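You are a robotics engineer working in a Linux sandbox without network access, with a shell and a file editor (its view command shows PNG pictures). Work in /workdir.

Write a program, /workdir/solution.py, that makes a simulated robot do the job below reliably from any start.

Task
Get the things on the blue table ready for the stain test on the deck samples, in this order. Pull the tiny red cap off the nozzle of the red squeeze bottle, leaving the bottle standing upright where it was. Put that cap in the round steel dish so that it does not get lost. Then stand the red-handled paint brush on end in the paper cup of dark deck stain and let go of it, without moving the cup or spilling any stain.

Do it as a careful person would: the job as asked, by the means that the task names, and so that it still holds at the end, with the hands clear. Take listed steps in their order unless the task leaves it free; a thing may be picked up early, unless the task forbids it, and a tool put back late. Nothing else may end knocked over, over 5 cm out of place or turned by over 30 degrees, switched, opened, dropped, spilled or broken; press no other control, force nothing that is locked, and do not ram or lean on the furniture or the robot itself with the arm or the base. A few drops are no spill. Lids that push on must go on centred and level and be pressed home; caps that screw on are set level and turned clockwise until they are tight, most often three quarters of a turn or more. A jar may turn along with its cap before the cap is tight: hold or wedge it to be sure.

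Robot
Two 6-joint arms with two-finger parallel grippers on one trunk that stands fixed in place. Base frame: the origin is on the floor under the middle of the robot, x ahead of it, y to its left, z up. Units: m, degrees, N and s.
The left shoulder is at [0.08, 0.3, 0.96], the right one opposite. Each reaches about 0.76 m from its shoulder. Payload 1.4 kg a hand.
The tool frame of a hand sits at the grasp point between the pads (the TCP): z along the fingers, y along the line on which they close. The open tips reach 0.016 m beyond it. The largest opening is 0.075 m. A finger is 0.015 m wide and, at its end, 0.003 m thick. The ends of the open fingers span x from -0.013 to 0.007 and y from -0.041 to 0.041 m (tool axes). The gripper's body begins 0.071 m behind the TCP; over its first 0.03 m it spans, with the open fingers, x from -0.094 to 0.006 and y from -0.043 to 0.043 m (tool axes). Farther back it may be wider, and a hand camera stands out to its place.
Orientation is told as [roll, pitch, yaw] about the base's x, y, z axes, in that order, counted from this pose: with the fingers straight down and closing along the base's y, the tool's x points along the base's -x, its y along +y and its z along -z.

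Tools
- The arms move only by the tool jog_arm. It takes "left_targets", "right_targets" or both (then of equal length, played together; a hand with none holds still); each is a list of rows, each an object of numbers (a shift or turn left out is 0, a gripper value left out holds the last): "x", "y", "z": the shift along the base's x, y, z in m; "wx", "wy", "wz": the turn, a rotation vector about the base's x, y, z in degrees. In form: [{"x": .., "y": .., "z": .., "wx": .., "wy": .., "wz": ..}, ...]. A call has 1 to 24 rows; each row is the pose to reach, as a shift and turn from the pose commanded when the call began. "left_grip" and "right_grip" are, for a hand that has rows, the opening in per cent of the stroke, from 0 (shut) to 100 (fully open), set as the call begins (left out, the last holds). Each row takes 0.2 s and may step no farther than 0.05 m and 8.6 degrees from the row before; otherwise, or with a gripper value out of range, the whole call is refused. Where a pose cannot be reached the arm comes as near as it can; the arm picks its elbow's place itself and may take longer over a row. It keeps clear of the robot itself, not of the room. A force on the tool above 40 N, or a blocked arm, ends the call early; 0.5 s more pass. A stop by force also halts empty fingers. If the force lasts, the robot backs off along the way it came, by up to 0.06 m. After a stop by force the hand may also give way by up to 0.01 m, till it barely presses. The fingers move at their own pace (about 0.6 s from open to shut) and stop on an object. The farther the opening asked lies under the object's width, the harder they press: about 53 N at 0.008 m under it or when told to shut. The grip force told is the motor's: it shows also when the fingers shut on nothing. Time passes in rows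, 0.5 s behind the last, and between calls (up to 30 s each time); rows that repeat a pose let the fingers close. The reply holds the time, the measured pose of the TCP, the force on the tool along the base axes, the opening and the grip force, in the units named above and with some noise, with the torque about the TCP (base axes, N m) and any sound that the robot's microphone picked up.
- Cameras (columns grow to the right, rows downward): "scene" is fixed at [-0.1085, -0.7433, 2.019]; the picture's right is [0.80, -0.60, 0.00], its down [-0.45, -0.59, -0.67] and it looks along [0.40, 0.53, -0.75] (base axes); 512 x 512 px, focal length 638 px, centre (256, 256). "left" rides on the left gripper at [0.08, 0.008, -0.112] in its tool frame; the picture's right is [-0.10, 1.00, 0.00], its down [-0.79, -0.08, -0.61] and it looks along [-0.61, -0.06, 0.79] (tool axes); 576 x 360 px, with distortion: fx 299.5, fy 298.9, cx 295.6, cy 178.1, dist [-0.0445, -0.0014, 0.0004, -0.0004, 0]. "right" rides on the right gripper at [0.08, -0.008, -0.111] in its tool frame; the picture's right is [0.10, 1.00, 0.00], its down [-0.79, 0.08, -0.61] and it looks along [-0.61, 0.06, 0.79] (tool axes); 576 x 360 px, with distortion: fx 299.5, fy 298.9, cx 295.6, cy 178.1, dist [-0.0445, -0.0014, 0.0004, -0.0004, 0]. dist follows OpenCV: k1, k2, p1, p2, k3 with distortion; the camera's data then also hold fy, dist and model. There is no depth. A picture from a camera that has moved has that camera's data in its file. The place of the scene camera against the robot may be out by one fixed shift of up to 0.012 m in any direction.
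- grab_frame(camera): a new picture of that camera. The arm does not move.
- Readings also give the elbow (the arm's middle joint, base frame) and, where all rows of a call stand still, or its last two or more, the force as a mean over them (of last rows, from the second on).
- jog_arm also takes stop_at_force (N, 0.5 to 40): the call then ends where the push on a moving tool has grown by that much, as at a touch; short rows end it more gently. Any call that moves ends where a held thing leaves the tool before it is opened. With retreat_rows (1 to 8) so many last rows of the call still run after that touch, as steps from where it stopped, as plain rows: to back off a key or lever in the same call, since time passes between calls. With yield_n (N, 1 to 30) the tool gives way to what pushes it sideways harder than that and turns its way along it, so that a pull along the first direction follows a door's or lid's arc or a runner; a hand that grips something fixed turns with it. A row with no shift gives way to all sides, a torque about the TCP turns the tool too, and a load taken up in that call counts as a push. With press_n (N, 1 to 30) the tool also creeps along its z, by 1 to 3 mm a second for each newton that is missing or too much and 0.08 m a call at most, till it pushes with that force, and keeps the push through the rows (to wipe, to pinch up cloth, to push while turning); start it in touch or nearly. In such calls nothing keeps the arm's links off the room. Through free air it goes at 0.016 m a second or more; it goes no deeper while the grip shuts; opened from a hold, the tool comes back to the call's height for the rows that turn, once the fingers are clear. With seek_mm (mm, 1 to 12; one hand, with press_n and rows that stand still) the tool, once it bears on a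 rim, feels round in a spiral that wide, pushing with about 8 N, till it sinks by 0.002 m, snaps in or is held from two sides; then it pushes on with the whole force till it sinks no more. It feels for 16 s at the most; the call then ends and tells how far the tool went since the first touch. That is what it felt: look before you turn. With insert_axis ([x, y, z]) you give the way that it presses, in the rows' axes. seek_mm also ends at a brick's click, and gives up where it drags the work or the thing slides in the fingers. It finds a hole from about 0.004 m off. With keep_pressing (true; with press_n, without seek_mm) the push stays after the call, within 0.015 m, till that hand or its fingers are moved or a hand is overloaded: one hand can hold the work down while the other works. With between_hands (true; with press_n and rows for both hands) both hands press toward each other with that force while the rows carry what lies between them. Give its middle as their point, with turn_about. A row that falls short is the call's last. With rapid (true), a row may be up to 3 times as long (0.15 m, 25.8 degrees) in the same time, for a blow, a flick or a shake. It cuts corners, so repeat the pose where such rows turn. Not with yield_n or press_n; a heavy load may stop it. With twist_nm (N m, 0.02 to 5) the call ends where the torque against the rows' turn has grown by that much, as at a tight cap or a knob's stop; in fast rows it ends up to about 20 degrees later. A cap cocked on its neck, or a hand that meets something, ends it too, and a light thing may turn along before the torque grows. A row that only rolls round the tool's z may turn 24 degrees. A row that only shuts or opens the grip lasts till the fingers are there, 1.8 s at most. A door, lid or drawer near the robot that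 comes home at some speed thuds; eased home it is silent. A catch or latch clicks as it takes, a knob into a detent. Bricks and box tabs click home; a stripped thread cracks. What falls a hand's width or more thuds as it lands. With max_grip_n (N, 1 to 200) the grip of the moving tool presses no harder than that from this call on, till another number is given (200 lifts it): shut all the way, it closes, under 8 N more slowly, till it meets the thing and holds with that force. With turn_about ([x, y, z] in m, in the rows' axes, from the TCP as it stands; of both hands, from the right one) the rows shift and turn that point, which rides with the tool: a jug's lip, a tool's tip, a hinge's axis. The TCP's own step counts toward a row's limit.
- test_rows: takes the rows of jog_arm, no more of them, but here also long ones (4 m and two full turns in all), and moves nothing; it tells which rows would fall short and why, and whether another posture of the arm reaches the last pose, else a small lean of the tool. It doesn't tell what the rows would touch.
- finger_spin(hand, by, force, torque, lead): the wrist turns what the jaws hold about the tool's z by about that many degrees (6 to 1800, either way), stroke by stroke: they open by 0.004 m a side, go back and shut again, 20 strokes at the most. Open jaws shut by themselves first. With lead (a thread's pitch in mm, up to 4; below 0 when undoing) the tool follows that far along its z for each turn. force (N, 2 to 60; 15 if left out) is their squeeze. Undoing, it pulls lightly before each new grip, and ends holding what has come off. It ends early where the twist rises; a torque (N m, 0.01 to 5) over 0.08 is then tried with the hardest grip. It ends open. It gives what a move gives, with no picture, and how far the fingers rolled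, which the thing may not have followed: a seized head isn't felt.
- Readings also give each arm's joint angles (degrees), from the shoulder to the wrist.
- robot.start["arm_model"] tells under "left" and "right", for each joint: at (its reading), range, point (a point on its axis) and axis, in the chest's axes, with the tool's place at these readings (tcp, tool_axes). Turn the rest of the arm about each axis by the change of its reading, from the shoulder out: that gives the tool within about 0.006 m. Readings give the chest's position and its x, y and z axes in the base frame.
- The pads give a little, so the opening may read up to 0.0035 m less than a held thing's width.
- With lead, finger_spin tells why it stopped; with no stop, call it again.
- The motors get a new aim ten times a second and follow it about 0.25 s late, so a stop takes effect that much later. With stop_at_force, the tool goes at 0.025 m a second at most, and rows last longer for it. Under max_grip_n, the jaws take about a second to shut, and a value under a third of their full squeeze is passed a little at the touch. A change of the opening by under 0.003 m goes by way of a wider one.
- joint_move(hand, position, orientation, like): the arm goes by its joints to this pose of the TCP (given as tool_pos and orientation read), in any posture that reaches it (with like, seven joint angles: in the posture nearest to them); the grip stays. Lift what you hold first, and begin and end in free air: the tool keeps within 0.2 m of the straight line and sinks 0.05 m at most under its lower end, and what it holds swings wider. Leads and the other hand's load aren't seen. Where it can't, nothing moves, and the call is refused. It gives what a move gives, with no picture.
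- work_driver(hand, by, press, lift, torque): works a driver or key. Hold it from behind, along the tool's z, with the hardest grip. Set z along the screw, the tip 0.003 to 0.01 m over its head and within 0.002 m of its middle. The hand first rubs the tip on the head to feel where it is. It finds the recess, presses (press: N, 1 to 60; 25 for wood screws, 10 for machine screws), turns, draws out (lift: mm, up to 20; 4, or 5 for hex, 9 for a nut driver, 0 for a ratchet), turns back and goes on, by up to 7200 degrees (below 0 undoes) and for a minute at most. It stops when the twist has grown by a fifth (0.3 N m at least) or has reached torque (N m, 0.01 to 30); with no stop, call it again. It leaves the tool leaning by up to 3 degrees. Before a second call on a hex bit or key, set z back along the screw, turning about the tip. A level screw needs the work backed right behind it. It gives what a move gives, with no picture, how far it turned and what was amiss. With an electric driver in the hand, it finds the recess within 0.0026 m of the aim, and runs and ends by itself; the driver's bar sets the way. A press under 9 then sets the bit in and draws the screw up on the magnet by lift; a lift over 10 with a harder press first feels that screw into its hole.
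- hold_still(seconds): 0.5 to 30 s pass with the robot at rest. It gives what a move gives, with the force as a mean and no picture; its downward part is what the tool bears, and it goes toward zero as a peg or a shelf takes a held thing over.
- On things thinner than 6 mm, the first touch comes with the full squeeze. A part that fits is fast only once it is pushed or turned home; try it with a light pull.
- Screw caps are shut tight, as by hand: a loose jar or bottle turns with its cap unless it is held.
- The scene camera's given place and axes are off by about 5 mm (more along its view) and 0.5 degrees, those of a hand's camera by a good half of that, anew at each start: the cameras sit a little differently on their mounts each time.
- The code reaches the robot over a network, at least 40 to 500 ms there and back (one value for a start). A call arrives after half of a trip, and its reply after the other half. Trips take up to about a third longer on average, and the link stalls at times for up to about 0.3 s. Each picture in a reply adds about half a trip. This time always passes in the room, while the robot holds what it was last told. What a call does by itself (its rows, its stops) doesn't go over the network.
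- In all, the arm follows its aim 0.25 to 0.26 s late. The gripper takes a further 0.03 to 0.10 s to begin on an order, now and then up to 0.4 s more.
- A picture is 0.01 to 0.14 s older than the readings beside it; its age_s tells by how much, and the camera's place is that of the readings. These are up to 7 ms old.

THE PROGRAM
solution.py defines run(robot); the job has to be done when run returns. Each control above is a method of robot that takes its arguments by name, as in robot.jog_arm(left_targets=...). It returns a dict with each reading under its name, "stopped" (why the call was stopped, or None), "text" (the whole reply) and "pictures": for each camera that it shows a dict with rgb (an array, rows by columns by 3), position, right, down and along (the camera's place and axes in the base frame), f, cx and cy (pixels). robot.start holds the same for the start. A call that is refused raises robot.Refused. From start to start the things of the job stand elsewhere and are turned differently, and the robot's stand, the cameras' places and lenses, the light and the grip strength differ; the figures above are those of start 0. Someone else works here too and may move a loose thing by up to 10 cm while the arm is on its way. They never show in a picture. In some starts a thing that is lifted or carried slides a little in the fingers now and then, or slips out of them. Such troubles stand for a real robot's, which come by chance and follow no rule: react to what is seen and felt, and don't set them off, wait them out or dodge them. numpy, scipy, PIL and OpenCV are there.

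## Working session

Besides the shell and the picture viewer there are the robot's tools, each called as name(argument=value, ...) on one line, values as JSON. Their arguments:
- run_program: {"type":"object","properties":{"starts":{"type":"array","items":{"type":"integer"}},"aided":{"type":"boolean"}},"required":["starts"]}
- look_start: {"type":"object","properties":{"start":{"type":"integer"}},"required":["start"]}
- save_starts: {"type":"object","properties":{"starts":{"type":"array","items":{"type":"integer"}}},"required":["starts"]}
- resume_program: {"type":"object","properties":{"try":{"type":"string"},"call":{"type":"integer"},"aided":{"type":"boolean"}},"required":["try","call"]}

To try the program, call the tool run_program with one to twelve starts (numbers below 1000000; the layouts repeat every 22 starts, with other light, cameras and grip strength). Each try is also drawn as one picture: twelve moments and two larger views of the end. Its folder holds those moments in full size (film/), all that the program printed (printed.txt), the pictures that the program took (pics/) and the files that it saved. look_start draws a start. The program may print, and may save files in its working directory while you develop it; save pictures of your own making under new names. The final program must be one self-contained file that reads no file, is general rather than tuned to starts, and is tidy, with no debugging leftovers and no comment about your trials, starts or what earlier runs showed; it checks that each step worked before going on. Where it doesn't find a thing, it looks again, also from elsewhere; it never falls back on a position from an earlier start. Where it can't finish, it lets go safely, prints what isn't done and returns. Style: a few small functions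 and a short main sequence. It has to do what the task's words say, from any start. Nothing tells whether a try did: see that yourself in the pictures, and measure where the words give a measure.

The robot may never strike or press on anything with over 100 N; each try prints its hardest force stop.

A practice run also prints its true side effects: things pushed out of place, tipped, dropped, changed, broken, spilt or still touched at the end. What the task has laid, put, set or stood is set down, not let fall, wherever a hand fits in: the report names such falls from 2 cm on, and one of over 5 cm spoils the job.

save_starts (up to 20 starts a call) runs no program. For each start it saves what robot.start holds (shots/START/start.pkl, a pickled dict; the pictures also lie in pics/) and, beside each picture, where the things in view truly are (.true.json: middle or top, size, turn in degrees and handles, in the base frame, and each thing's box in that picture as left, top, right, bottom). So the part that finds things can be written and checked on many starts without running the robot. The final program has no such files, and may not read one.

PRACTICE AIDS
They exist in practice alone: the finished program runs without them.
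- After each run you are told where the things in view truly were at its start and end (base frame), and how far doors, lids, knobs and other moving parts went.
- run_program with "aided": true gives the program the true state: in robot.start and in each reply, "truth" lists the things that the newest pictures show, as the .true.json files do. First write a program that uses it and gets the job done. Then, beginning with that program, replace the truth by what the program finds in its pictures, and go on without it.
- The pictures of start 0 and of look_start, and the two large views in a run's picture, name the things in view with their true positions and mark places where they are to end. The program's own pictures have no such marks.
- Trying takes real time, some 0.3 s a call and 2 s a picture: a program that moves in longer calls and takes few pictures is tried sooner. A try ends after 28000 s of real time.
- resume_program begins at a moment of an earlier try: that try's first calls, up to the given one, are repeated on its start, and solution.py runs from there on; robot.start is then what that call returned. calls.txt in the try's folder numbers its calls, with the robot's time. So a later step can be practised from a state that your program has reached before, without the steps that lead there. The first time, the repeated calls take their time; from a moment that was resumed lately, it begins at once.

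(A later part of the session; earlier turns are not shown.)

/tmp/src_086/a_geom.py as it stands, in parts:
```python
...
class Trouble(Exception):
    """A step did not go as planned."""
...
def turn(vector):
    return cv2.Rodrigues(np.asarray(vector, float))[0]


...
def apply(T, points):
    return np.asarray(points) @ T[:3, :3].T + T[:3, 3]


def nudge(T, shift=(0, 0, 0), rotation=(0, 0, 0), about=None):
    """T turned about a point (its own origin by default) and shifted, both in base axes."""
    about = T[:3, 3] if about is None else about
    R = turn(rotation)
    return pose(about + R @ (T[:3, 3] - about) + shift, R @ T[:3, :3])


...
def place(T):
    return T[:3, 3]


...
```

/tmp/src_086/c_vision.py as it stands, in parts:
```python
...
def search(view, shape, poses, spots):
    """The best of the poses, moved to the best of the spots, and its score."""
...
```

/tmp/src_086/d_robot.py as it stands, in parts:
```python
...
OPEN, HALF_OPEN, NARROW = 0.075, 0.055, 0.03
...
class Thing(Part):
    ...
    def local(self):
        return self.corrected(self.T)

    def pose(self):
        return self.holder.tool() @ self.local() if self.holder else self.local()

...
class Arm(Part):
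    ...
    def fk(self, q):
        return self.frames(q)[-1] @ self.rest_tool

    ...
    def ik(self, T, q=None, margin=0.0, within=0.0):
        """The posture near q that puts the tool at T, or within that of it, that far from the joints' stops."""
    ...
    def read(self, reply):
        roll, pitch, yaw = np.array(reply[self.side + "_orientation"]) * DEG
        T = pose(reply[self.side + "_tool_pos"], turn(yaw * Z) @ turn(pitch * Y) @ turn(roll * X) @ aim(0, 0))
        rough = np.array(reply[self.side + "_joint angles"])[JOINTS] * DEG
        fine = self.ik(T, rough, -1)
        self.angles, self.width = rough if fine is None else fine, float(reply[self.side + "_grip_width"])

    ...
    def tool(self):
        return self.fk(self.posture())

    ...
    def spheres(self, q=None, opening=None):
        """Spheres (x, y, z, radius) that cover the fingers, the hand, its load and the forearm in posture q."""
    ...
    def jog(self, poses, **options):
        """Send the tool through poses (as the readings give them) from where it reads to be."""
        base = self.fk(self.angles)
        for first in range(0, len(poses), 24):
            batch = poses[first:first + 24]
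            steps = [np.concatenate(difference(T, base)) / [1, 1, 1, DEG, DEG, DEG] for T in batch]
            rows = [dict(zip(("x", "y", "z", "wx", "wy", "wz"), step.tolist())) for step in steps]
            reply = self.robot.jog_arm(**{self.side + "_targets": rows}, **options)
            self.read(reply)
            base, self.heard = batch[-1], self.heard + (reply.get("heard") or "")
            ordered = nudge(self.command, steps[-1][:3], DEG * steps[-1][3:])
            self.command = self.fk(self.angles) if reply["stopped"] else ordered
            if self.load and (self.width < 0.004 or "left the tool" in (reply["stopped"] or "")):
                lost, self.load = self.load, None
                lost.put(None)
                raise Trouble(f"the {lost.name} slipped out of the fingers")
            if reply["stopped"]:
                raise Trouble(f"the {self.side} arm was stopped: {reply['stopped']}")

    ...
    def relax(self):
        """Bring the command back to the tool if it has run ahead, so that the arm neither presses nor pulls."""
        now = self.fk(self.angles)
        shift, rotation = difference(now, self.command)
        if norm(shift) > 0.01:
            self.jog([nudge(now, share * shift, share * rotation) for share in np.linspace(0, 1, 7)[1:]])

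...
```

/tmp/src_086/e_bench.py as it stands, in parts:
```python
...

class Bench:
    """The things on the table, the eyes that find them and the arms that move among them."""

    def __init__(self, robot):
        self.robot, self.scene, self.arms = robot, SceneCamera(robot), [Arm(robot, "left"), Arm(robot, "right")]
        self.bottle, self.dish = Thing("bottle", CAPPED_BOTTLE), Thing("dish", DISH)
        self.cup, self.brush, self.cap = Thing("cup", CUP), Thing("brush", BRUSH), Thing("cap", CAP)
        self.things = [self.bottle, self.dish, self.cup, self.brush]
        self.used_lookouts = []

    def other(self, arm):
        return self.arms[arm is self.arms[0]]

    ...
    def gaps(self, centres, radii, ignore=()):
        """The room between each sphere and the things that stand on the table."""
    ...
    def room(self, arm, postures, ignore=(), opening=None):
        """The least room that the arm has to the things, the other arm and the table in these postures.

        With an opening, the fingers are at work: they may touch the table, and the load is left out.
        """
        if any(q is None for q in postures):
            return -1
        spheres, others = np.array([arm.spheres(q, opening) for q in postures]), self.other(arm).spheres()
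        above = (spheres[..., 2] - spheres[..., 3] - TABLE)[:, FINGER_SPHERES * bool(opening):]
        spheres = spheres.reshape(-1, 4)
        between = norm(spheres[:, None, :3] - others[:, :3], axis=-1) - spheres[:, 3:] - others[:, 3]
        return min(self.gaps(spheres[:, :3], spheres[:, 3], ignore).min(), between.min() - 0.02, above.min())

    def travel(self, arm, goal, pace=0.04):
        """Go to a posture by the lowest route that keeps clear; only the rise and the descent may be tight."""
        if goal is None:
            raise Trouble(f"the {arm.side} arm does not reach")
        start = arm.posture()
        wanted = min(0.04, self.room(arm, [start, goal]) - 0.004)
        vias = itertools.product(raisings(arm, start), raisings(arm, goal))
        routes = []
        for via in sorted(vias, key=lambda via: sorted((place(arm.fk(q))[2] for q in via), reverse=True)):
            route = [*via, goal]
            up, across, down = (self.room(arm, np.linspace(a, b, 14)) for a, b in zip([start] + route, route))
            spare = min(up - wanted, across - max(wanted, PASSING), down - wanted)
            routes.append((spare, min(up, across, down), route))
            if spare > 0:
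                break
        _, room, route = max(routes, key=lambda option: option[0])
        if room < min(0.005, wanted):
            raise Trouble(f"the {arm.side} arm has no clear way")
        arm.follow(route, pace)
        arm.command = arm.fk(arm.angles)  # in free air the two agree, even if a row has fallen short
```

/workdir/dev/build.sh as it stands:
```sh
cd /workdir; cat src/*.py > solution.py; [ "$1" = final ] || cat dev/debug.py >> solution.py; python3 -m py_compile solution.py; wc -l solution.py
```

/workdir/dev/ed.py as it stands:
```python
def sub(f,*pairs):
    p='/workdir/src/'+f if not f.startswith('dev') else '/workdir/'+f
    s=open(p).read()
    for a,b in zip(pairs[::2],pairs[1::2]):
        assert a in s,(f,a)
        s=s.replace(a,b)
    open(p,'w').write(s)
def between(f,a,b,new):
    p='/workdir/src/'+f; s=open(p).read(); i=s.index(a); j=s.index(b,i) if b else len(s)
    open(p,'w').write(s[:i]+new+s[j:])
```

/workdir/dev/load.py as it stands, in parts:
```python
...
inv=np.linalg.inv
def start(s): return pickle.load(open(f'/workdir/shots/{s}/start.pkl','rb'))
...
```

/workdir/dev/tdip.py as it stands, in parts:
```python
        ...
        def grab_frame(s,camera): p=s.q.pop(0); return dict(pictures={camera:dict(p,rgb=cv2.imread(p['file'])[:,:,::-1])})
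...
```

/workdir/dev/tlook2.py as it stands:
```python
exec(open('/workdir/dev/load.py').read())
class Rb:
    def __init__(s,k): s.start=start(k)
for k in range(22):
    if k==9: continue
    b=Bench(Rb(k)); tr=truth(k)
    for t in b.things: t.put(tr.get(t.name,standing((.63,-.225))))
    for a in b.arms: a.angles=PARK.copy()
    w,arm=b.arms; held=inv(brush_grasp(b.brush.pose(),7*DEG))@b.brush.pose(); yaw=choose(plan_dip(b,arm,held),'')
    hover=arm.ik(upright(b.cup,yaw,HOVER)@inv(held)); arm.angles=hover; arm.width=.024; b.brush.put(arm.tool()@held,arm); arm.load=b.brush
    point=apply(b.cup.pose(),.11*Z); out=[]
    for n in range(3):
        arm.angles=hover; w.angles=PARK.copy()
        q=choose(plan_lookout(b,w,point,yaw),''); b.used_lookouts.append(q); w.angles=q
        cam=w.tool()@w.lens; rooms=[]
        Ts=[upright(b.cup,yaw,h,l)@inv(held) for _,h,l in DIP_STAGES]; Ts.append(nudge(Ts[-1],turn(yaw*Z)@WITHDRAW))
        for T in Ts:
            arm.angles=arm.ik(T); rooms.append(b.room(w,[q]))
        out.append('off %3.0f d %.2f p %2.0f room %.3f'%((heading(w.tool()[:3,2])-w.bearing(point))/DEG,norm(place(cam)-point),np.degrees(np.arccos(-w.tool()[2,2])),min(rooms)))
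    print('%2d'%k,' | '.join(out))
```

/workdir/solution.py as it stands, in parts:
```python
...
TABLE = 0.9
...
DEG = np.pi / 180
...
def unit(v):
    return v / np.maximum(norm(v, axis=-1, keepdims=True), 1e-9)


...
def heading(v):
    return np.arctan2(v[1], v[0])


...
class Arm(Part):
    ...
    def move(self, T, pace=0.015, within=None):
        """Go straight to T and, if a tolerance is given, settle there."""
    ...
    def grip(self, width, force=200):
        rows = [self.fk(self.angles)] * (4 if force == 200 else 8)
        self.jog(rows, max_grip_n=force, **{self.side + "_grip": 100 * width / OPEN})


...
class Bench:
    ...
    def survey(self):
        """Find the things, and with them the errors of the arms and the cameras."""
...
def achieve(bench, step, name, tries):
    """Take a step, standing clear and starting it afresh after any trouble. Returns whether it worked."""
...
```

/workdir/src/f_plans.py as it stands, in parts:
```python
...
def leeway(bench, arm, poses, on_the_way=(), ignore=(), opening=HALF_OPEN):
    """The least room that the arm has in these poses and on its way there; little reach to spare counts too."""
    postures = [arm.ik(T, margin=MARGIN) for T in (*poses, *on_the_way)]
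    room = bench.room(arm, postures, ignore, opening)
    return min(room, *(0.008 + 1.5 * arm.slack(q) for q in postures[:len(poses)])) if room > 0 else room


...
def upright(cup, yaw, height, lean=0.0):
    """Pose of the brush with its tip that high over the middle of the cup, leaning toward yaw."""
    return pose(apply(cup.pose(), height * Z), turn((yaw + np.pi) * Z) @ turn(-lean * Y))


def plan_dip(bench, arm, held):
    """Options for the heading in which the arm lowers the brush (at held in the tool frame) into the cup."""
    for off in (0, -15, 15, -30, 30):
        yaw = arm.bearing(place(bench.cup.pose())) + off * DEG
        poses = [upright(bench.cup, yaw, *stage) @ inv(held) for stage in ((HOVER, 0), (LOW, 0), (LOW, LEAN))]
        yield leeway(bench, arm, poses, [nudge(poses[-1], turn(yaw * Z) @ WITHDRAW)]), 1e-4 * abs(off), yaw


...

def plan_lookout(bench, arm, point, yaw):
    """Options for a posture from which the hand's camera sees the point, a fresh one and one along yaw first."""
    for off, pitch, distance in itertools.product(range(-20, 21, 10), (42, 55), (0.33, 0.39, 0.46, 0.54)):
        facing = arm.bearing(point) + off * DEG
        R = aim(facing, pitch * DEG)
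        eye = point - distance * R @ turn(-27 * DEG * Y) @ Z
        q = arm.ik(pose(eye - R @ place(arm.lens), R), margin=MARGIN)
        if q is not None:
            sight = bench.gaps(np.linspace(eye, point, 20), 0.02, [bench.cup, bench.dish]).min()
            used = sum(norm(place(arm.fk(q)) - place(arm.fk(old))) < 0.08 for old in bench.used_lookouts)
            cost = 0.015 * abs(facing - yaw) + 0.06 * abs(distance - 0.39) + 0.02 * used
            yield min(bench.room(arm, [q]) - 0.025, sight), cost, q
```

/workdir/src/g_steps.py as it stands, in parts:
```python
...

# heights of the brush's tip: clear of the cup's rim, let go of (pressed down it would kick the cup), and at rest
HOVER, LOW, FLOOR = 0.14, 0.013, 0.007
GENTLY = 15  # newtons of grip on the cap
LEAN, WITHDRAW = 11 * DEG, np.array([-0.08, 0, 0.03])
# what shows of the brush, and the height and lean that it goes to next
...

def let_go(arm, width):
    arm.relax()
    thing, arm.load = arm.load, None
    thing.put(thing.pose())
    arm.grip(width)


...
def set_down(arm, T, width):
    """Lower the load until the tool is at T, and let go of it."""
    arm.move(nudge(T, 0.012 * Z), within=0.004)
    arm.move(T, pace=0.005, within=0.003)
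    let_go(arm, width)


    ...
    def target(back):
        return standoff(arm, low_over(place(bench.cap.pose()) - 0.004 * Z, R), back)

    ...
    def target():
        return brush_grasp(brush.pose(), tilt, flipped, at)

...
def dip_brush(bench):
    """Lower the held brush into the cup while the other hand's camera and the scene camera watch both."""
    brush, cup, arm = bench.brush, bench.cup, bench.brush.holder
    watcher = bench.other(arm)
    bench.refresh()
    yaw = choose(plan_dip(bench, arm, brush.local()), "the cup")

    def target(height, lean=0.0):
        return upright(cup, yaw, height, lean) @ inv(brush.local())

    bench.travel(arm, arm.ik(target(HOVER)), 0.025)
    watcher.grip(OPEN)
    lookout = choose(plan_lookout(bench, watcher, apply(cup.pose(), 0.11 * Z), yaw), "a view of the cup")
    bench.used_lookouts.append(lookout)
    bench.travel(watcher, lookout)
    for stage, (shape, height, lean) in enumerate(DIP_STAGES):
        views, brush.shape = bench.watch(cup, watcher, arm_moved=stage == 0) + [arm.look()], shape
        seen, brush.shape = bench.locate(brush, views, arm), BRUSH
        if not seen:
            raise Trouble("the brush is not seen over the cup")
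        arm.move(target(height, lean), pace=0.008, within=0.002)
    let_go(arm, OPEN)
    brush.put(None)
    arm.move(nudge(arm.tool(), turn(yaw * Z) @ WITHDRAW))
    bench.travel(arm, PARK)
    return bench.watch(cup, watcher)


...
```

```bash
cd /workdir; grep -l "would meet" runs/*/trace.txt | tr '\n' ' '; echo; grep -h "out of reach" runs/0[5-9]*/trace.txt | sed 's/^[0-9]* !! //; s/short by.*//; s/row [0-9]*//g; s/hand out of reach, approached as far as the arm can//' | sort | uniq -c | sort -rn | head -14 | cut -c1-170
cat > dev/tmeet.py <<'E'
exec(open('/workdir/dev/load.py').read())
for d in sorted(sum((glob.glob(g) for g in sys.argv[1].split(',')),[])):
    log=pickle.load(open(d+'/log.pkl','rb'))
    class Rb: start=start(int(d.split('start')[1])%22)
    Rb.start.update({k:v for k,v in log[0][2].items() if k!='pictures'}); b=Bench(Rb()); l,r=b.arms; rows=[]
    for n,k,rep in log[1:]:
        if n!='jog_arm': continue
        l.read(rep); r.read(rep); A,B=l.spheres(),r.spheres(); G=norm(A[:,None,:3]-B[:,:3],axis=-1)-A[:,3:]-B[:,3]
        i,j=np.unravel_index(G.argmin(),G.shape); rows.append((round(G.min(),3),int(i),int(j),'MEET' if 'would meet' in rep['text'] else ''))
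    print(d[5:],min(rows),[x for x in rows if x[3]])
E
python3 dev/tmeet.py 'runs/098_*,runs/085_*,runs/083_*'; python3 - <<'E'
import pickle
log=pickle.load(open('/workdir/runs/098_start205/log.pkl','rb')); print(log[57][2]['text'][:900])
E
```

```text
runs/084_start146/trace.txt runs/084_start170/trace.txt runs/087_start161/trace.txt runs/098_start161/trace.txt runs/098_start205/trace.txt 
      3 stand_brush/dip_brush/dip_brush/move/move/follow/jog {'right ': ' (: the arm would meet the other arm; 
      2 stand_brush/dip_brush/watch/travel/follow/jog {'left ': ' (: the arm would meet the other arm; 
      1 stand_brush/dip_brush/watch/travel/follow/jog {'left ': ' (: the arm is stretched; 
      1 stand_brush/dip_brush/dip_brush/move/move/settle/settle/follow/jog {'right ': ' (: the arm would meet the other arm; 
083_start146 (np.float64(0.12), 2, 13, '') []
083_start147 (np.float64(0.073), 2, 5, '') []
083_start148 (np.float64(0.079), 2, 5, '') []
083_start154 (np.float64(0.067), 2, 5, '') []
083_start158 (np.float64(0.064), 2, 5, '') []
083_start161 (np.float64(0.059), 2, 7, '') []
083_start169 (np.float64(0.072), 2, 5, '') []
083_start171 (np.float64(0.073), 2, 5, '') []
083_start181 (np.float64(0.086), 1, 14, '') []
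083_start183 (np.float64(0.061), 2, 6, '') []
083_start184 (np.float64(0.053), 2, 7, '') []
083_start186 (np.float64(0.085), 2, 5, '') []
085_start146 (np.float64(0.069), 2, 13, '') []
085_start147 (np.float64(0.046), 2, 14, '') []
085_start154 (np.float64(0.083), 2, 14, '') []
085_start161 (np.float64(0.033), 2, 14, '') []
085_start165 (np.float64(0.062), 2, 13, '') []
085_start169 (np.float64(0.044), 2, 14, '') []
085_start171 (np.float64(0.053), 2, 14, '') []
085_start184 (np.float64(0.068), 2, 14, '') []
085_start186 (np.float64(0.064), 1, 8, '') []
085_start187 (np.float64(0.049), 2, 13, '') []
085_start188 (np.float64(0.088), 2, 12, '') []
085_start189 (np.float64(0.072), 0, 8, '') []
098_start154 (np.float64(0.073), 2, 14, '') []
098_start161 (np.float64(0.03), 2, 14, '') [(np.float64(0.042), 2, 14, 'MEET')]
098_start171 (np.float64(0.048), 2, 14, '') []
098_start184 (np.float64(0.059), 2, 14, '') []
098_start186 (np.float64(0.058), 1, 8, '') []
098_start188 (np.float64(0.08), 2, 12, '') []
098_start189 (np.float64(0.069), 2, 14, '') []
098_start205 (np.float64(0.041), 2, 13, '') [(np.float64(0.044), 2, 14, 'MEET'), (np.float64(0.044), 2, 14, 'MEET')]
clock: 81.8
left_tool_pos: [0.3333, -0.1911, 1.0802]
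left_orientation: [-0.3, -58.3, -30.1]
left_force: [-0.2, 2.9, -0.5]
left_torque: [0.09, 0.03, -0.04]
left_grip_width: 0.075
left_grip_force: 0.0
left_joint angles: [68.3, 32.7, 0.0, 55.3, 40.0, 121.4, 22.4]
left_elbow: [0.1184, 0.1505, 1.1806]
right_tool_pos: [0.555, -0.2979, 1.1224]
right_orientation: [-2.1, -83.0, 0.8]
right_force: [2.8, -0.2, 1.2]
right_torque: [-0.04, 0.11, 0.01]
right_grip_width: 0.0242
right_grip_force: 49.7
right_joint angles: [1.0, -1.9, 0.0, 112.1, -13.2, 92.2, 0.0]
right_elbow: [0.0702, -0.2986, 1.2229]
right hand out of reach, approached as far as the arm can: row 2 (row 2: the arm would meet the other arm; short by 0.004 m and 0.0 degrees)
right joints allow a turn about the tool's z of: [110.0, 0.0]
chest position: [-0.0001, 0.0001, 0.96]
chest axes: [[1.0, 0.0, 0.0], [0.0, 1.0, 0.0], [0.0, 0.0, 1.0]]
```

```bash
cd /workdir; python3 - <<'E'
exec(open('dev/ed.py').read())
sub('d_robot.py','''            self.command = self.fk(self.angles) if reply["stopped"] else ordered
''','''            self.command = self.fk(self.angles) if reply["stopped"] or "out of reach" in reply["text"] else ordered
''')
sub('e_bench.py','''class Bench:
''','''def apart(spheres, others):
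    """The room between the spheres of two arms, less what the robot keeps between them by itself."""
    return (norm(spheres[:, None, :3] - others[:, :3], axis=-1) - spheres[:, 3:] - others[:, 3]).min() - 0.02


class Bench:
''','''        between = norm(spheres[:, None, :3] - others[:, :3], axis=-1) - spheres[:, 3:] - others[:, 3]
        return min(self.gaps(spheres[:, :3], spheres[:, 3], ignore).min(), between.min() - 0.02, above.min())
''','''        return min(self.gaps(spheres[:, :3], spheres[:, 3], ignore).min(), apart(spheres, others), above.min())
''',"  # in free air the two agree, even if a row has fallen short","  # in free air the two agree")
sub('f_plans.py','''def plan_dip(bench, arm, held):
''','''def dip_path(cup, yaw, held):
    """Tool poses that lower the brush (at held in the tool frame) into the cup; the last draws the hand back."""
    poses = [upright(cup, yaw, *stage) @ inv(held) for stage in ((HOVER, 0), (LOW, 0), (LOW, LEAN))]
    return poses + [nudge(poses[-1], turn(yaw * Z) @ WITHDRAW)]


def plan_dip(bench, arm, held):
''','''lowers the brush (at held in the tool frame) into the cup."""
    for off''','''lowers the brush into the cup."""
    for off''','''        poses = [upright(bench.cup, yaw, *stage) @ inv(held) for stage in ((HOVER, 0), (LOW, 0), (LOW, LEAN))]
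        yield leeway(bench, arm, poses, [nudge(poses[-1], turn(yaw * Z) @ WITHDRAW)]), 1e-4 * abs(off), yaw
''','''        *poses, away = dip_path(bench.cup, yaw, held)
        yield leeway(bench, arm, poses, [away]), 1e-4 * abs(off), yaw
''','''def plan_lookout(bench, arm, point, yaw):
    """Options for a posture from which the hand's camera sees the point, a fresh one and one along yaw first."""
''','''def plan_lookout(bench, arm, yaw):
    """Options for a posture from which the hand's camera watches the dip, a fresh one and one along yaw first."""
    point, dipper = apply(bench.cup.pose(), 0.11 * Z), bench.other(arm)
    swept = np.concatenate([dipper.spheres(dipper.ik(T)) for T in dip_path(bench.cup, yaw, bench.brush.local())])
''','min(bench.room(arm, [q]) - 0.025, sight), cost, q','min(bench.room(arm, [q]) - 0.02, apart(arm.spheres(q), swept) - 0.015, sight), cost, q')
sub('g_steps.py','plan_lookout(bench, watcher, apply(cup.pose(), 0.11 * Z), yaw)','plan_lookout(bench, watcher, yaw)',
'''def let_go(arm, width):
    arm.relax()
''','''def let_go(arm, width, at=None):
    """Open the fingers to that width; if a pose is given, only once the tool has got there."""
    arm.relax()
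    if at is not None and norm(place(arm.tool()) - place(at)) > 0.015:
        raise Trouble(f"the {arm.load.name} did not get down to its place")
''','''within=0.003)
    let_go(arm, width)''','''within=0.003)
    let_go(arm, width, T)''','    let_go(arm, OPEN)\n','    let_go(arm, OPEN, target(LOW, LEAN))\n',
"# heights of the brush's tip: clear of the cup's rim, let go of (pressed down it would kick the cup), and at rest","# heights of the brush's tip: clear of the cup's rim, just over its bottom, and at rest")
E
sed -i 's/plan_lookout(b,w,point,yaw)/plan_lookout(b,w,yaw)/' dev/tlook2.py; python3 dev/tlook2.py
python3 - <<'E'
import glob,re,numpy as np
for key in ('put_cap_in_dish/set_down','lay_down/set_down'):
    out=[]
    for f in sorted(glob.glob('/workdir/runs/0[5-9]*/trace.txt')):
        L=open(f).read().split('\n')
        for a,b in zip(L,L[1:]):
            if key in b and 'relax lead' in b and ' miss ' in a:
                m=np.array(re.search(r'miss \[([^\]]*)\]',a).group(1).split(),float)+np.array(re.search(r'moved \[([^\]]*)\]',b).group(1).split(),float); out.append(np.linalg.norm(m))
    print(key,len(out),np.percentile(out,[50,90,100]).round(1) if out else '')
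E
```

```text
 0 off  10 d 0.39 p 55 room 0.055 | off -10 d 0.39 p 55 room 0.111 | off  20 d 0.54 p 55 room 0.085
 1 off  10 d 0.39 p 42 room 0.056 | off  20 d 0.46 p 55 room 0.095 | off -10 d 0.39 p 55 room 0.116
 2 off  10 d 0.39 p 55 room 0.060 | off  20 d 0.46 p 55 room 0.053 | off -10 d 0.39 p 55 room 0.098
 3 off  20 d 0.39 p 55 room 0.058 | off  20 d 0.46 p 42 room 0.072 | off  -0 d 0.39 p 42 room 0.088
 4 off  -0 d 0.39 p 55 room 0.092 | off  10 d 0.46 p 55 room 0.095 | off  20 d 0.54 p 55 room 0.078
 5 off  -0 d 0.39 p 55 room 0.071 | off  10 d 0.46 p 55 room 0.068 | off  20 d 0.54 p 55 room 0.052
 6 off  -0 d 0.39 p 55 room 0.083 | off  10 d 0.46 p 55 room 0.083 | off  20 d 0.54 p 55 room 0.069
 7 off  10 d 0.39 p 55 room 0.059 | off  20 d 0.46 p 55 room 0.053 | off -10 d 0.39 p 55 room 0.123
 8 off  -0 d 0.39 p 55 room 0.089 | off  10 d 0.46 p 55 room 0.092 | off  20 d 0.54 p 55 room 0.079
10 off  10 d 0.39 p 55 room 0.079 | off  20 d 0.46 p 55 room 0.078 | off  10 d 0.46 p 42 room 0.095
11 off  -0 d 0.39 p 55 room 0.082 | off  10 d 0.46 p 55 room 0.079 | off  20 d 0.54 p 55 room 0.055
12 off  10 d 0.46 p 55 room 0.066 | off -10 d 0.46 p 55 room 0.129 | off  -0 d 0.54 p 55 room 0.158
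13 off  10 d 0.39 p 55 room 0.082 | off  20 d 0.46 p 55 room 0.081 | off  10 d 0.46 p 42 room 0.098
14 off  10 d 0.46 p 55 room 0.056 | off  10 d 0.54 p 55 room 0.096 | off -10 d 0.46 p 55 room 0.129
15 off  10 d 0.39 p 55 room 0.060 | off  20 d 0.46 p 55 room 0.054 | off -10 d 0.39 p 55 room 0.097
16 off  10 d 0.39 p 55 room 0.074 | off  20 d 0.46 p 55 room 0.071 | off  10 d 0.46 p 42 room 0.090
17 off  10 d 0.39 p 55 room 0.068 | off  20 d 0.46 p 55 room 0.064 | off  10 d 0.46 p 42 room 0.083
18 off  -0 d 0.39 p 55 room 0.091 | off  10 d 0.46 p 55 room 0.095 | off  20 d 0.54 p 55 room 0.081
19 off  10 d 0.39 p 55 room 0.059 | off -10 d 0.39 p 55 room 0.111 | off  20 d 0.46 p 55 room 0.051
20 off  10 d 0.39 p 42 room 0.057 | off  20 d 0.46 p 42 room 0.065 | off  10 d 0.46 p 55 room 0.140
21 off  20 d 0.39 p 55 room 0.081 | off  20 d 0.46 p 42 room 0.097 | off  -0 d 0.39 p 42 room 0.103
put_cap_in_dish/set_down 26 [1.9 3.2 3.6]
lay_down/set_down 22 [2.  3.  3.2]
```

```bash
cd /workdir; cat > dev/hook_release.py <<'E'

VARIANTS, CYCLES = [(11, 0, 9), (15, 3, 9), (11, 0, 5), (15, 3, 5)], 32
def _true(robot, side):
    t = robot.grab_frame(camera=side)["truth"]
    t = {x["name"]: x for x in (t["things"] if isinstance(t, dict) else t)}
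    c, h = np.array(t["paint brush"]["centre"]), np.array(t["paint brush"]["handles"][0]); ax = unit(h - c)
    return np.r_[t["stain cup"]["top"][:2], TABLE], c - .111 * ax, ax
def _run(robot):
    import random
    b = Bench(robot); b.survey(); lg = let_go; st = {}
    class Stop(BaseException): pass
    def halt(arm, w, at=None):
        if b.brush.holder and w == OPEN and norm((place(arm.tool()) - place(b.cup.pose()))[:2]) < .06: raise Stop
        lg(arm, w, at)
    globals()["let_go"] = halt
    try: achieve(b, stand_brush, "stand", 4); return
    except Stop: pass
    arm = b.brush.holder; side = b.other(arm).side; held = b.brush.local(); yaw = heading(-b.brush.pose()[:3, 0]); fwd = turn(yaw * Z) @ X
    arm.load = None; f = open("release.txt", "w"); ax3 = turn(yaw * Z).T
    def at(cup, lean, back, z): return pose(cup + z / 1000 * Z - back / 1000 * fwd, turn((yaw + np.pi) * Z) @ turn(-lean * DEG * Y))
    def true_pose(tip, ax):
        y = unit(np.cross(ax, -fwd)); return pose(tip, np.array([np.cross(y, ax), y, ax]).T)
    cup = _true(robot, side)[0]
    for n in range(CYCLES):
        v = VARIANTS[n % len(VARIANTS)]
        try:
            arm.move(at(cup, 11, 0, 24) @ inv(held), pace=.008, within=.003)
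            cup, tip, ax = _true(robot, side); held = inv(arm.tool()) @ true_pose(tip, ax)
            arm.move(at(cup, *v) @ inv(held), pace=.008, within=.002); arm.relax()
            cup1, tip1, ax1 = _true(robot, side)
            arm.grip(OPEN)
            cup2, tip2, ax2 = _true(robot, side)
            print(*v, *((ax3 @ (tip1 - cup1)) * 1000).round(), *((ax3 @ ax1)[:2] / DEG).round(), *((ax3 @ (cup1 - cup))[:2] * 1000).round(), *((ax3 @ (cup2 - cup1))[:2] * 1000).round(), file=f, flush=True)
            cup = cup2
            grasp = held.copy(); grasp[:3, 3] = -grasp[:3, :3] @ np.array([st.setdefault("x", place(inv(held))[0]), 0, st.setdefault("z", place(inv(held))[2])]) + [0, st.setdefault("y", 0), 0]
            T = at(cup, 20.5, 10, 5.5) @ inv(grasp); T[:3, 3] += (true_pose(tip2, ax2) @ pose(.15 * Z))[:3, 3] - (at(cup, 20.5, 10, 5.5) @ pose(.15 * Z))[:3, 3]
            arm.move(nudge(T, (turn(yaw * Z) @ Y) * (inv(held) @ np.r_[0, 0, 0, 1])[1] * -1), within=.002); arm.grip(0); held = inv(arm.tool()) @ true_pose(tip2, ax2)
            if arm.width < .012: break
        except (Trouble, KeyError) as e: print("ended", n, repr(e)); break
E
sh dev/build.sh; cat dev/hook_release.py >> solution.py; python3 -m py_compile solution.py
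```

```text
1333 solution.py
```

run_program(starts=[205,189,186,171], aided=true)

```text
start 205: the program ran to its end; ended at 522 s after 485 calls; force stops 0; side effects: stain brush is still touched; picture: runs/099_start205/film.png
truly, at the start (base frame, m): red squeeze bottle middle [0.698, 0.028, 1.006], turned 141.0 degrees; nozzle cap middle [0.698, 0.028, 1.119], turned 141.0 degrees; steel parts dish middle [0.392, 0.229, 0.921], turned 80.0 degrees; paint brush middle [0.468, -0.124, 0.908], turned -33.0 degrees; cup of deck stain middle [0.565, -0.3, 0.956], turned 87.0 degrees
truly, at the end (base frame, m): red squeeze bottle middle [0.698, 0.028, 1.006], turned 141.0 degrees; nozzle cap middle [0.698, 0.028, 1.119], turned 141.0 degrees; steel parts dish middle [0.392, 0.229, 0.921], turned 80.0 degrees; paint brush middle [0.592, -0.308, 1.009], turned -180.0 degrees; stain cup top [0.562, -0.308, 0.905], turned 89.0 degrees; cup of deck stain middle [0.562, -0.308, 0.956], turned 89.0 degrees; treated pine sample middle [0.877, -0.258, 0.988], turned -90.0 degrees; composite deck sample middle [0.877, -0.404, 0.988], turned -91.0 degrees; pine plank middle [0.882, -0.267, 0.957], turned -90.0 degrees; pine plank middle [0.881, -0.268, 0.919], turned -90.0 degrees; plastic deck sample middle [0.877, -0.112, 0.988], turned -89.0 degrees; stain remover spray middle [1.015, -0.435, 1.012], turned -90.0 degrees
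truly, parts that move: stain remover spray trigger turns from 0 (shut) to 20 (open) degrees: -0 at the start, -0 to -0 on the way, -0 at the end
at call 37: Could not yet stand: the brush slipped out of the fingers.

start 189: the program ran to its end; ended at 577 s after 459 calls; force stops 0; side effects: stain brush is still touched; picture: runs/099_start189/film.png
truly, at the start (base frame, m): red squeeze bottle middle [0.649, 0.181, 1.006], turned 60.0 degrees; nozzle cap middle [0.649, 0.181, 1.119], turned 60.0 degrees; steel parts dish middle [0.469, 0.203, 0.921], turned 161.0 degrees; paint brush middle [0.351, -0.191, 0.908], turned -85.0 degrees; stain cup top [0.505, -0.269, 0.905], turned 36.0 degrees; cup of deck stain middle [0.505, -0.269, 0.956], turned 36.0 degrees
truly, at the end (base frame, m): red squeeze bottle middle [0.649, 0.181, 1.006], turned 60.0 degrees; nozzle cap middle [0.649, 0.181, 1.119], turned 60.0 degrees; steel parts dish middle [0.469, 0.203, 0.921], turned 161.0 degrees; paint brush middle [0.544, -0.265, 1.009], turned -176.0 degrees; stain cup top [0.514, -0.267, 0.905], turned 41.0 degrees; cup of deck stain middle [0.514, -0.267, 0.956], turned 41.0 degrees; treated pine sample middle [0.877, -0.258, 0.988], turned -90.0 degrees; pine plank middle [0.882, -0.267, 0.957], turned -90.0 degrees; pine plank middle [0.881, -0.268, 0.919], turned -90.0 degrees; composite deck sample middle [0.877, -0.404, 0.988], turned -91.0 degrees; plastic deck sample middle [0.877, -0.112, 0.988], turned -89.0 degrees
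at call 28: Could not yet stand: the brush has been moved.

start 186: the program ran to its end; ended at 541 s after 510 calls; force stops 0; side effects: stain brush is still touched; picture: runs/099_start186/film.png
truly, at the start (base frame, m): red squeeze bottle middle [0.704, 0.296, 1.006], turned -103.0 degrees; nozzle cap middle [0.704, 0.296, 1.119], turned -103.0 degrees; steel parts dish middle [0.525, 0.231, 0.921], turned 172.0 degrees; paint brush middle [0.377, -0.138, 0.908], turned 105.0 degrees; stain cup top [0.578, -0.197, 0.905], turned -7.0 degrees; cup of deck stain middle [0.578, -0.197, 0.956], turned -7.0 degrees
truly, at the end (base frame, m): red squeeze bottle middle [0.704, 0.296, 1.006], turned -103.0 degrees; nozzle cap middle [0.704, 0.296, 1.119], turned -103.0 degrees; steel parts dish middle [0.525, 0.231, 0.921], turned 172.0 degrees; paint brush middle [0.615, -0.185, 1.009], turned -169.0 degrees; stain cup top [0.586, -0.19, 0.905], turned -2.0 degrees; cup of deck stain middle [0.586, -0.19, 0.956], turned -2.0 degrees; plastic deck sample middle [0.877, -0.112, 0.988], turned -89.0 degrees; treated pine sample middle [0.877, -0.258, 0.988], turned -90.0 degrees; pine plank middle [0.882, -0.267, 0.957], turned -90.0 degrees; pine plank middle [0.881, -0.268, 0.919], turned -90.0 degrees; composite deck sample middle [0.877, -0.404, 0.988], turned -91.0 degrees; red can cap middle [0.808, 0.162, 1.082], turned -165.0 degrees; spray paint can middle [0.808, 0.162, 0.991], turned -165.0 degrees
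truly, parts that move: stain remover spray trigger turns from 0 (shut) to 20 (open) degrees: -0 at the start, -0 to -0 on the way, -0 at the end
at call 28: Could not yet stand: the brush has been moved.
at call 67: Could not yet stand: the brush slipped out of the fingers.

start 171: the program ran to its end; ended at 562 s after 489 calls; force stops 0; side effects: stain brush is still touched; picture: runs/099_start171/film.png
truly, at the start (base frame, m): red squeeze bottle middle [0.659, 0.153, 1.006], turned 84.0 degrees; nozzle cap middle [0.659, 0.153, 1.119], turned 84.0 degrees; steel parts dish middle [0.484, 0.243, 0.921], turned 171.0 degrees; paint brush middle [0.363, -0.18, 0.908], turned 73.0 degrees; cup of deck stain middle [0.598, -0.227, 0.956], turned -161.0 degrees
truly, at the end (base frame, m): red squeeze bottle middle [0.659, 0.153, 1.006], turned 84.0 degrees; nozzle cap middle [0.659, 0.153, 1.119], turned 84.0 degrees; steel parts dish middle [0.484, 0.243, 0.921], turned 171.0 degrees; paint brush middle [0.64, -0.215, 1.01], turned -172.0 degrees; stain cup top [0.61, -0.219, 0.905], turned -162.0 degrees; cup of deck stain middle [0.61, -0.219, 0.956], turned -162.0 degrees; treated pine sample middle [0.877, -0.258, 0.988], turned -90.0 degrees; plastic deck sample middle [0.877, -0.112, 0.988], turned -89.0 degrees; pine plank middle [0.882, -0.267, 0.957], turned -90.0 degrees; pine plank middle [0.881, -0.268, 0.919], turned -90.0 degrees; composite deck sample middle [0.877, -0.404, 0.988], turned -91.0 degrees; red can cap middle [0.808, 0.162, 1.082], turned -165.0 degrees; spray paint can middle [0.808, 0.162, 0.991], turned -165.0 degrees; stain remover spray middle [1.015, -0.435, 1.012], turned -90.0 degrees
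truly, parts that move: stain remover spray trigger turns from 0 (shut) to 20 (open) degrees: -0 at the start, -0 to -0 on the way, -0 at the end
```

```bash
cd /workdir; sh dev/build.sh final; cat > dev/trel.py <<'E'
import sys,glob,numpy as np
np.set_printoptions(precision=1,suppress=True,linewidth=200)
A=np.concatenate([np.loadtxt(f,ndmin=2) for g in sys.argv[1].split(',') for f in sorted(glob.glob(g+'/release.txt')) if open(f).read()])
for v in sorted({tuple(r[:3]) for r in A}):
    R=A[(A[:,:3]==v).all(1)]; push=np.hypot(*R[:,8:10].T); kick=np.hypot(*R[:,10:12].T); tot=np.hypot(*(R[:,8:10]+R[:,10:12]).T)
    print(np.array(v),len(R),'tip/lean',R[:,3:8].mean(0),'sd',R[:,3:8].std(0),'push',np.sort(push[push>1.5])[::-1].round(),'kick',np.sort(kick[kick>1.5])[::-1].round(),'mean total %.1f'%tot.mean())
if len(sys.argv)>2: print(A[np.hypot(*A[:,10:12].T)>2.5])
E
python3 dev/trel.py 'runs/099_*' 1
```

```text
1270 solution.py
[11.  0.  5.] 32 tip/lean [ 1.7  0.2  7.6 10.6  0. ] sd [2.9 1.5 2.4 0.9 0.7] push [] kick [5.] mean total 0.2
[11.  0.  9.] 32 tip/lean [ 1.4  0.3 10.3 10.6 -0.1] sd [2.8 2.  3.  0.9 0.6] push [] kick [10.] mean total 0.6
[15.  3.  5.] 32 tip/lean [-2.7 -0.6  7.4 14.3  0.2] sd [2.1 1.6 1.9 0.5 0.7] push [] kick [] mean total 0.1
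[15.  3.  9.] 32 tip/lean [-3.8  0.2  9.9 14.5  0. ] sd [1.5 1.7 1.3 0.6 0.7] push [] kick [7.] mean total 0.4
[[ 11.   0.   9.  -2.  -3.   8.  12.   0.   0.   0. -10.  -0.]
 [ 15.   3.   9.  -3.   2.   9.  14.  -0.   0.   0.  -7.  -2.]
 [ 11.   0.   5.  -2.   3.   5.  12.  -1.   0.   0.  -5.   0.]]
```

```bash
cd /workdir; python3 - <<'E'
exec(open('dev/ed.py').read())
sub('f_plans.py','''    """Pose of the brush with its tip that high over the middle of the cup, leaning toward yaw."""
    return pose(apply(cup.pose(), height * Z), turn((yaw + np.pi) * Z) @ turn(-lean * Y))
''','''    """Pose of the brush with its tip that high over the middle of the cup, leaning toward yaw about its bristles."""
    R = turn((yaw + np.pi) * Z) @ turn(-lean * Y)
    return pose(apply(cup.pose(), (height + 0.012) * Z) - 0.012 * R[:, 2], R)
''')
sub('g_steps.py','LEAN, WITHDRAW = 11 * DEG, np.array([-0.08, 0, 0.03])','LEAN = 15 * DEG  # nearly the lean at which the brush comes to rest on the cup\'s side\nWITHDRAW = np.array([-0.08, 0, 0.03])','0.14, 0.013, 0.007','0.14, 0.012, 0.007')
E
sh dev/build.sh final; awk 'length>120' solution.py; md5sum solution.py; cp solution.py /tmp/solution_100.py; rm -rf /tmp/src_100; cp -r src /tmp/src_100; python3 dev/tsim2.py /workdir/src 0 | tail -12; python3 dev/tlook2.py | cut -c1-34 | paste - - -
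```

```text
1272 solution.py
6aa08fc80d05ad80d107fd86afed21ef  solution.py
over [0.082 0.082 0.082 0.082 0.082]
high [1.189 1.192 1.208 1.226 1.238]
room [0.025 0.026 0.028 0.028 0.028]
rows [5.848 5.913 6.334 7.736 7.832]
cap [1.151 1.152 1.153 1.153 1.153]
across [0.025 0.025 0.028 0.028 0.028]
lift [0.046 0.055 0.079 0.124 0.187]
21 21
 0 off  10 d 0.39 p 55 room 0.055 	 1 off  10 d 0.39 p 42 room 0.058 	 2 off  10 d 0.39 p 55 room 0.060 
 3 off  20 d 0.39 p 55 room 0.058 	 4 off  -0 d 0.39 p 55 room 0.092 	 5 off  -0 d 0.39 p 55 room 0.071 
 6 off  -0 d 0.39 p 55 room 0.083 	 7 off  10 d 0.39 p 55 room 0.059 	 8 off  -0 d 0.39 p 55 room 0.089 
10 off  10 d 0.39 p 55 room 0.079 	11 off  -0 d 0.39 p 55 room 0.082 	12 off  10 d 0.46 p 55 room 0.066 
13 off  10 d 0.39 p 55 room 0.082 	14 off  10 d 0.46 p 55 room 0.056 	15 off  10 d 0.39 p 55 room 0.060 
16 off  10 d 0.39 p 55 room 0.074 	17 off  10 d 0.39 p 55 room 0.068 	18 off  -0 d 0.39 p 55 room 0.091 
19 off  10 d 0.39 p 55 room 0.059 	20 off  10 d 0.39 p 42 room 0.058 	21 off  20 d 0.39 p 55 room 0.081 
```

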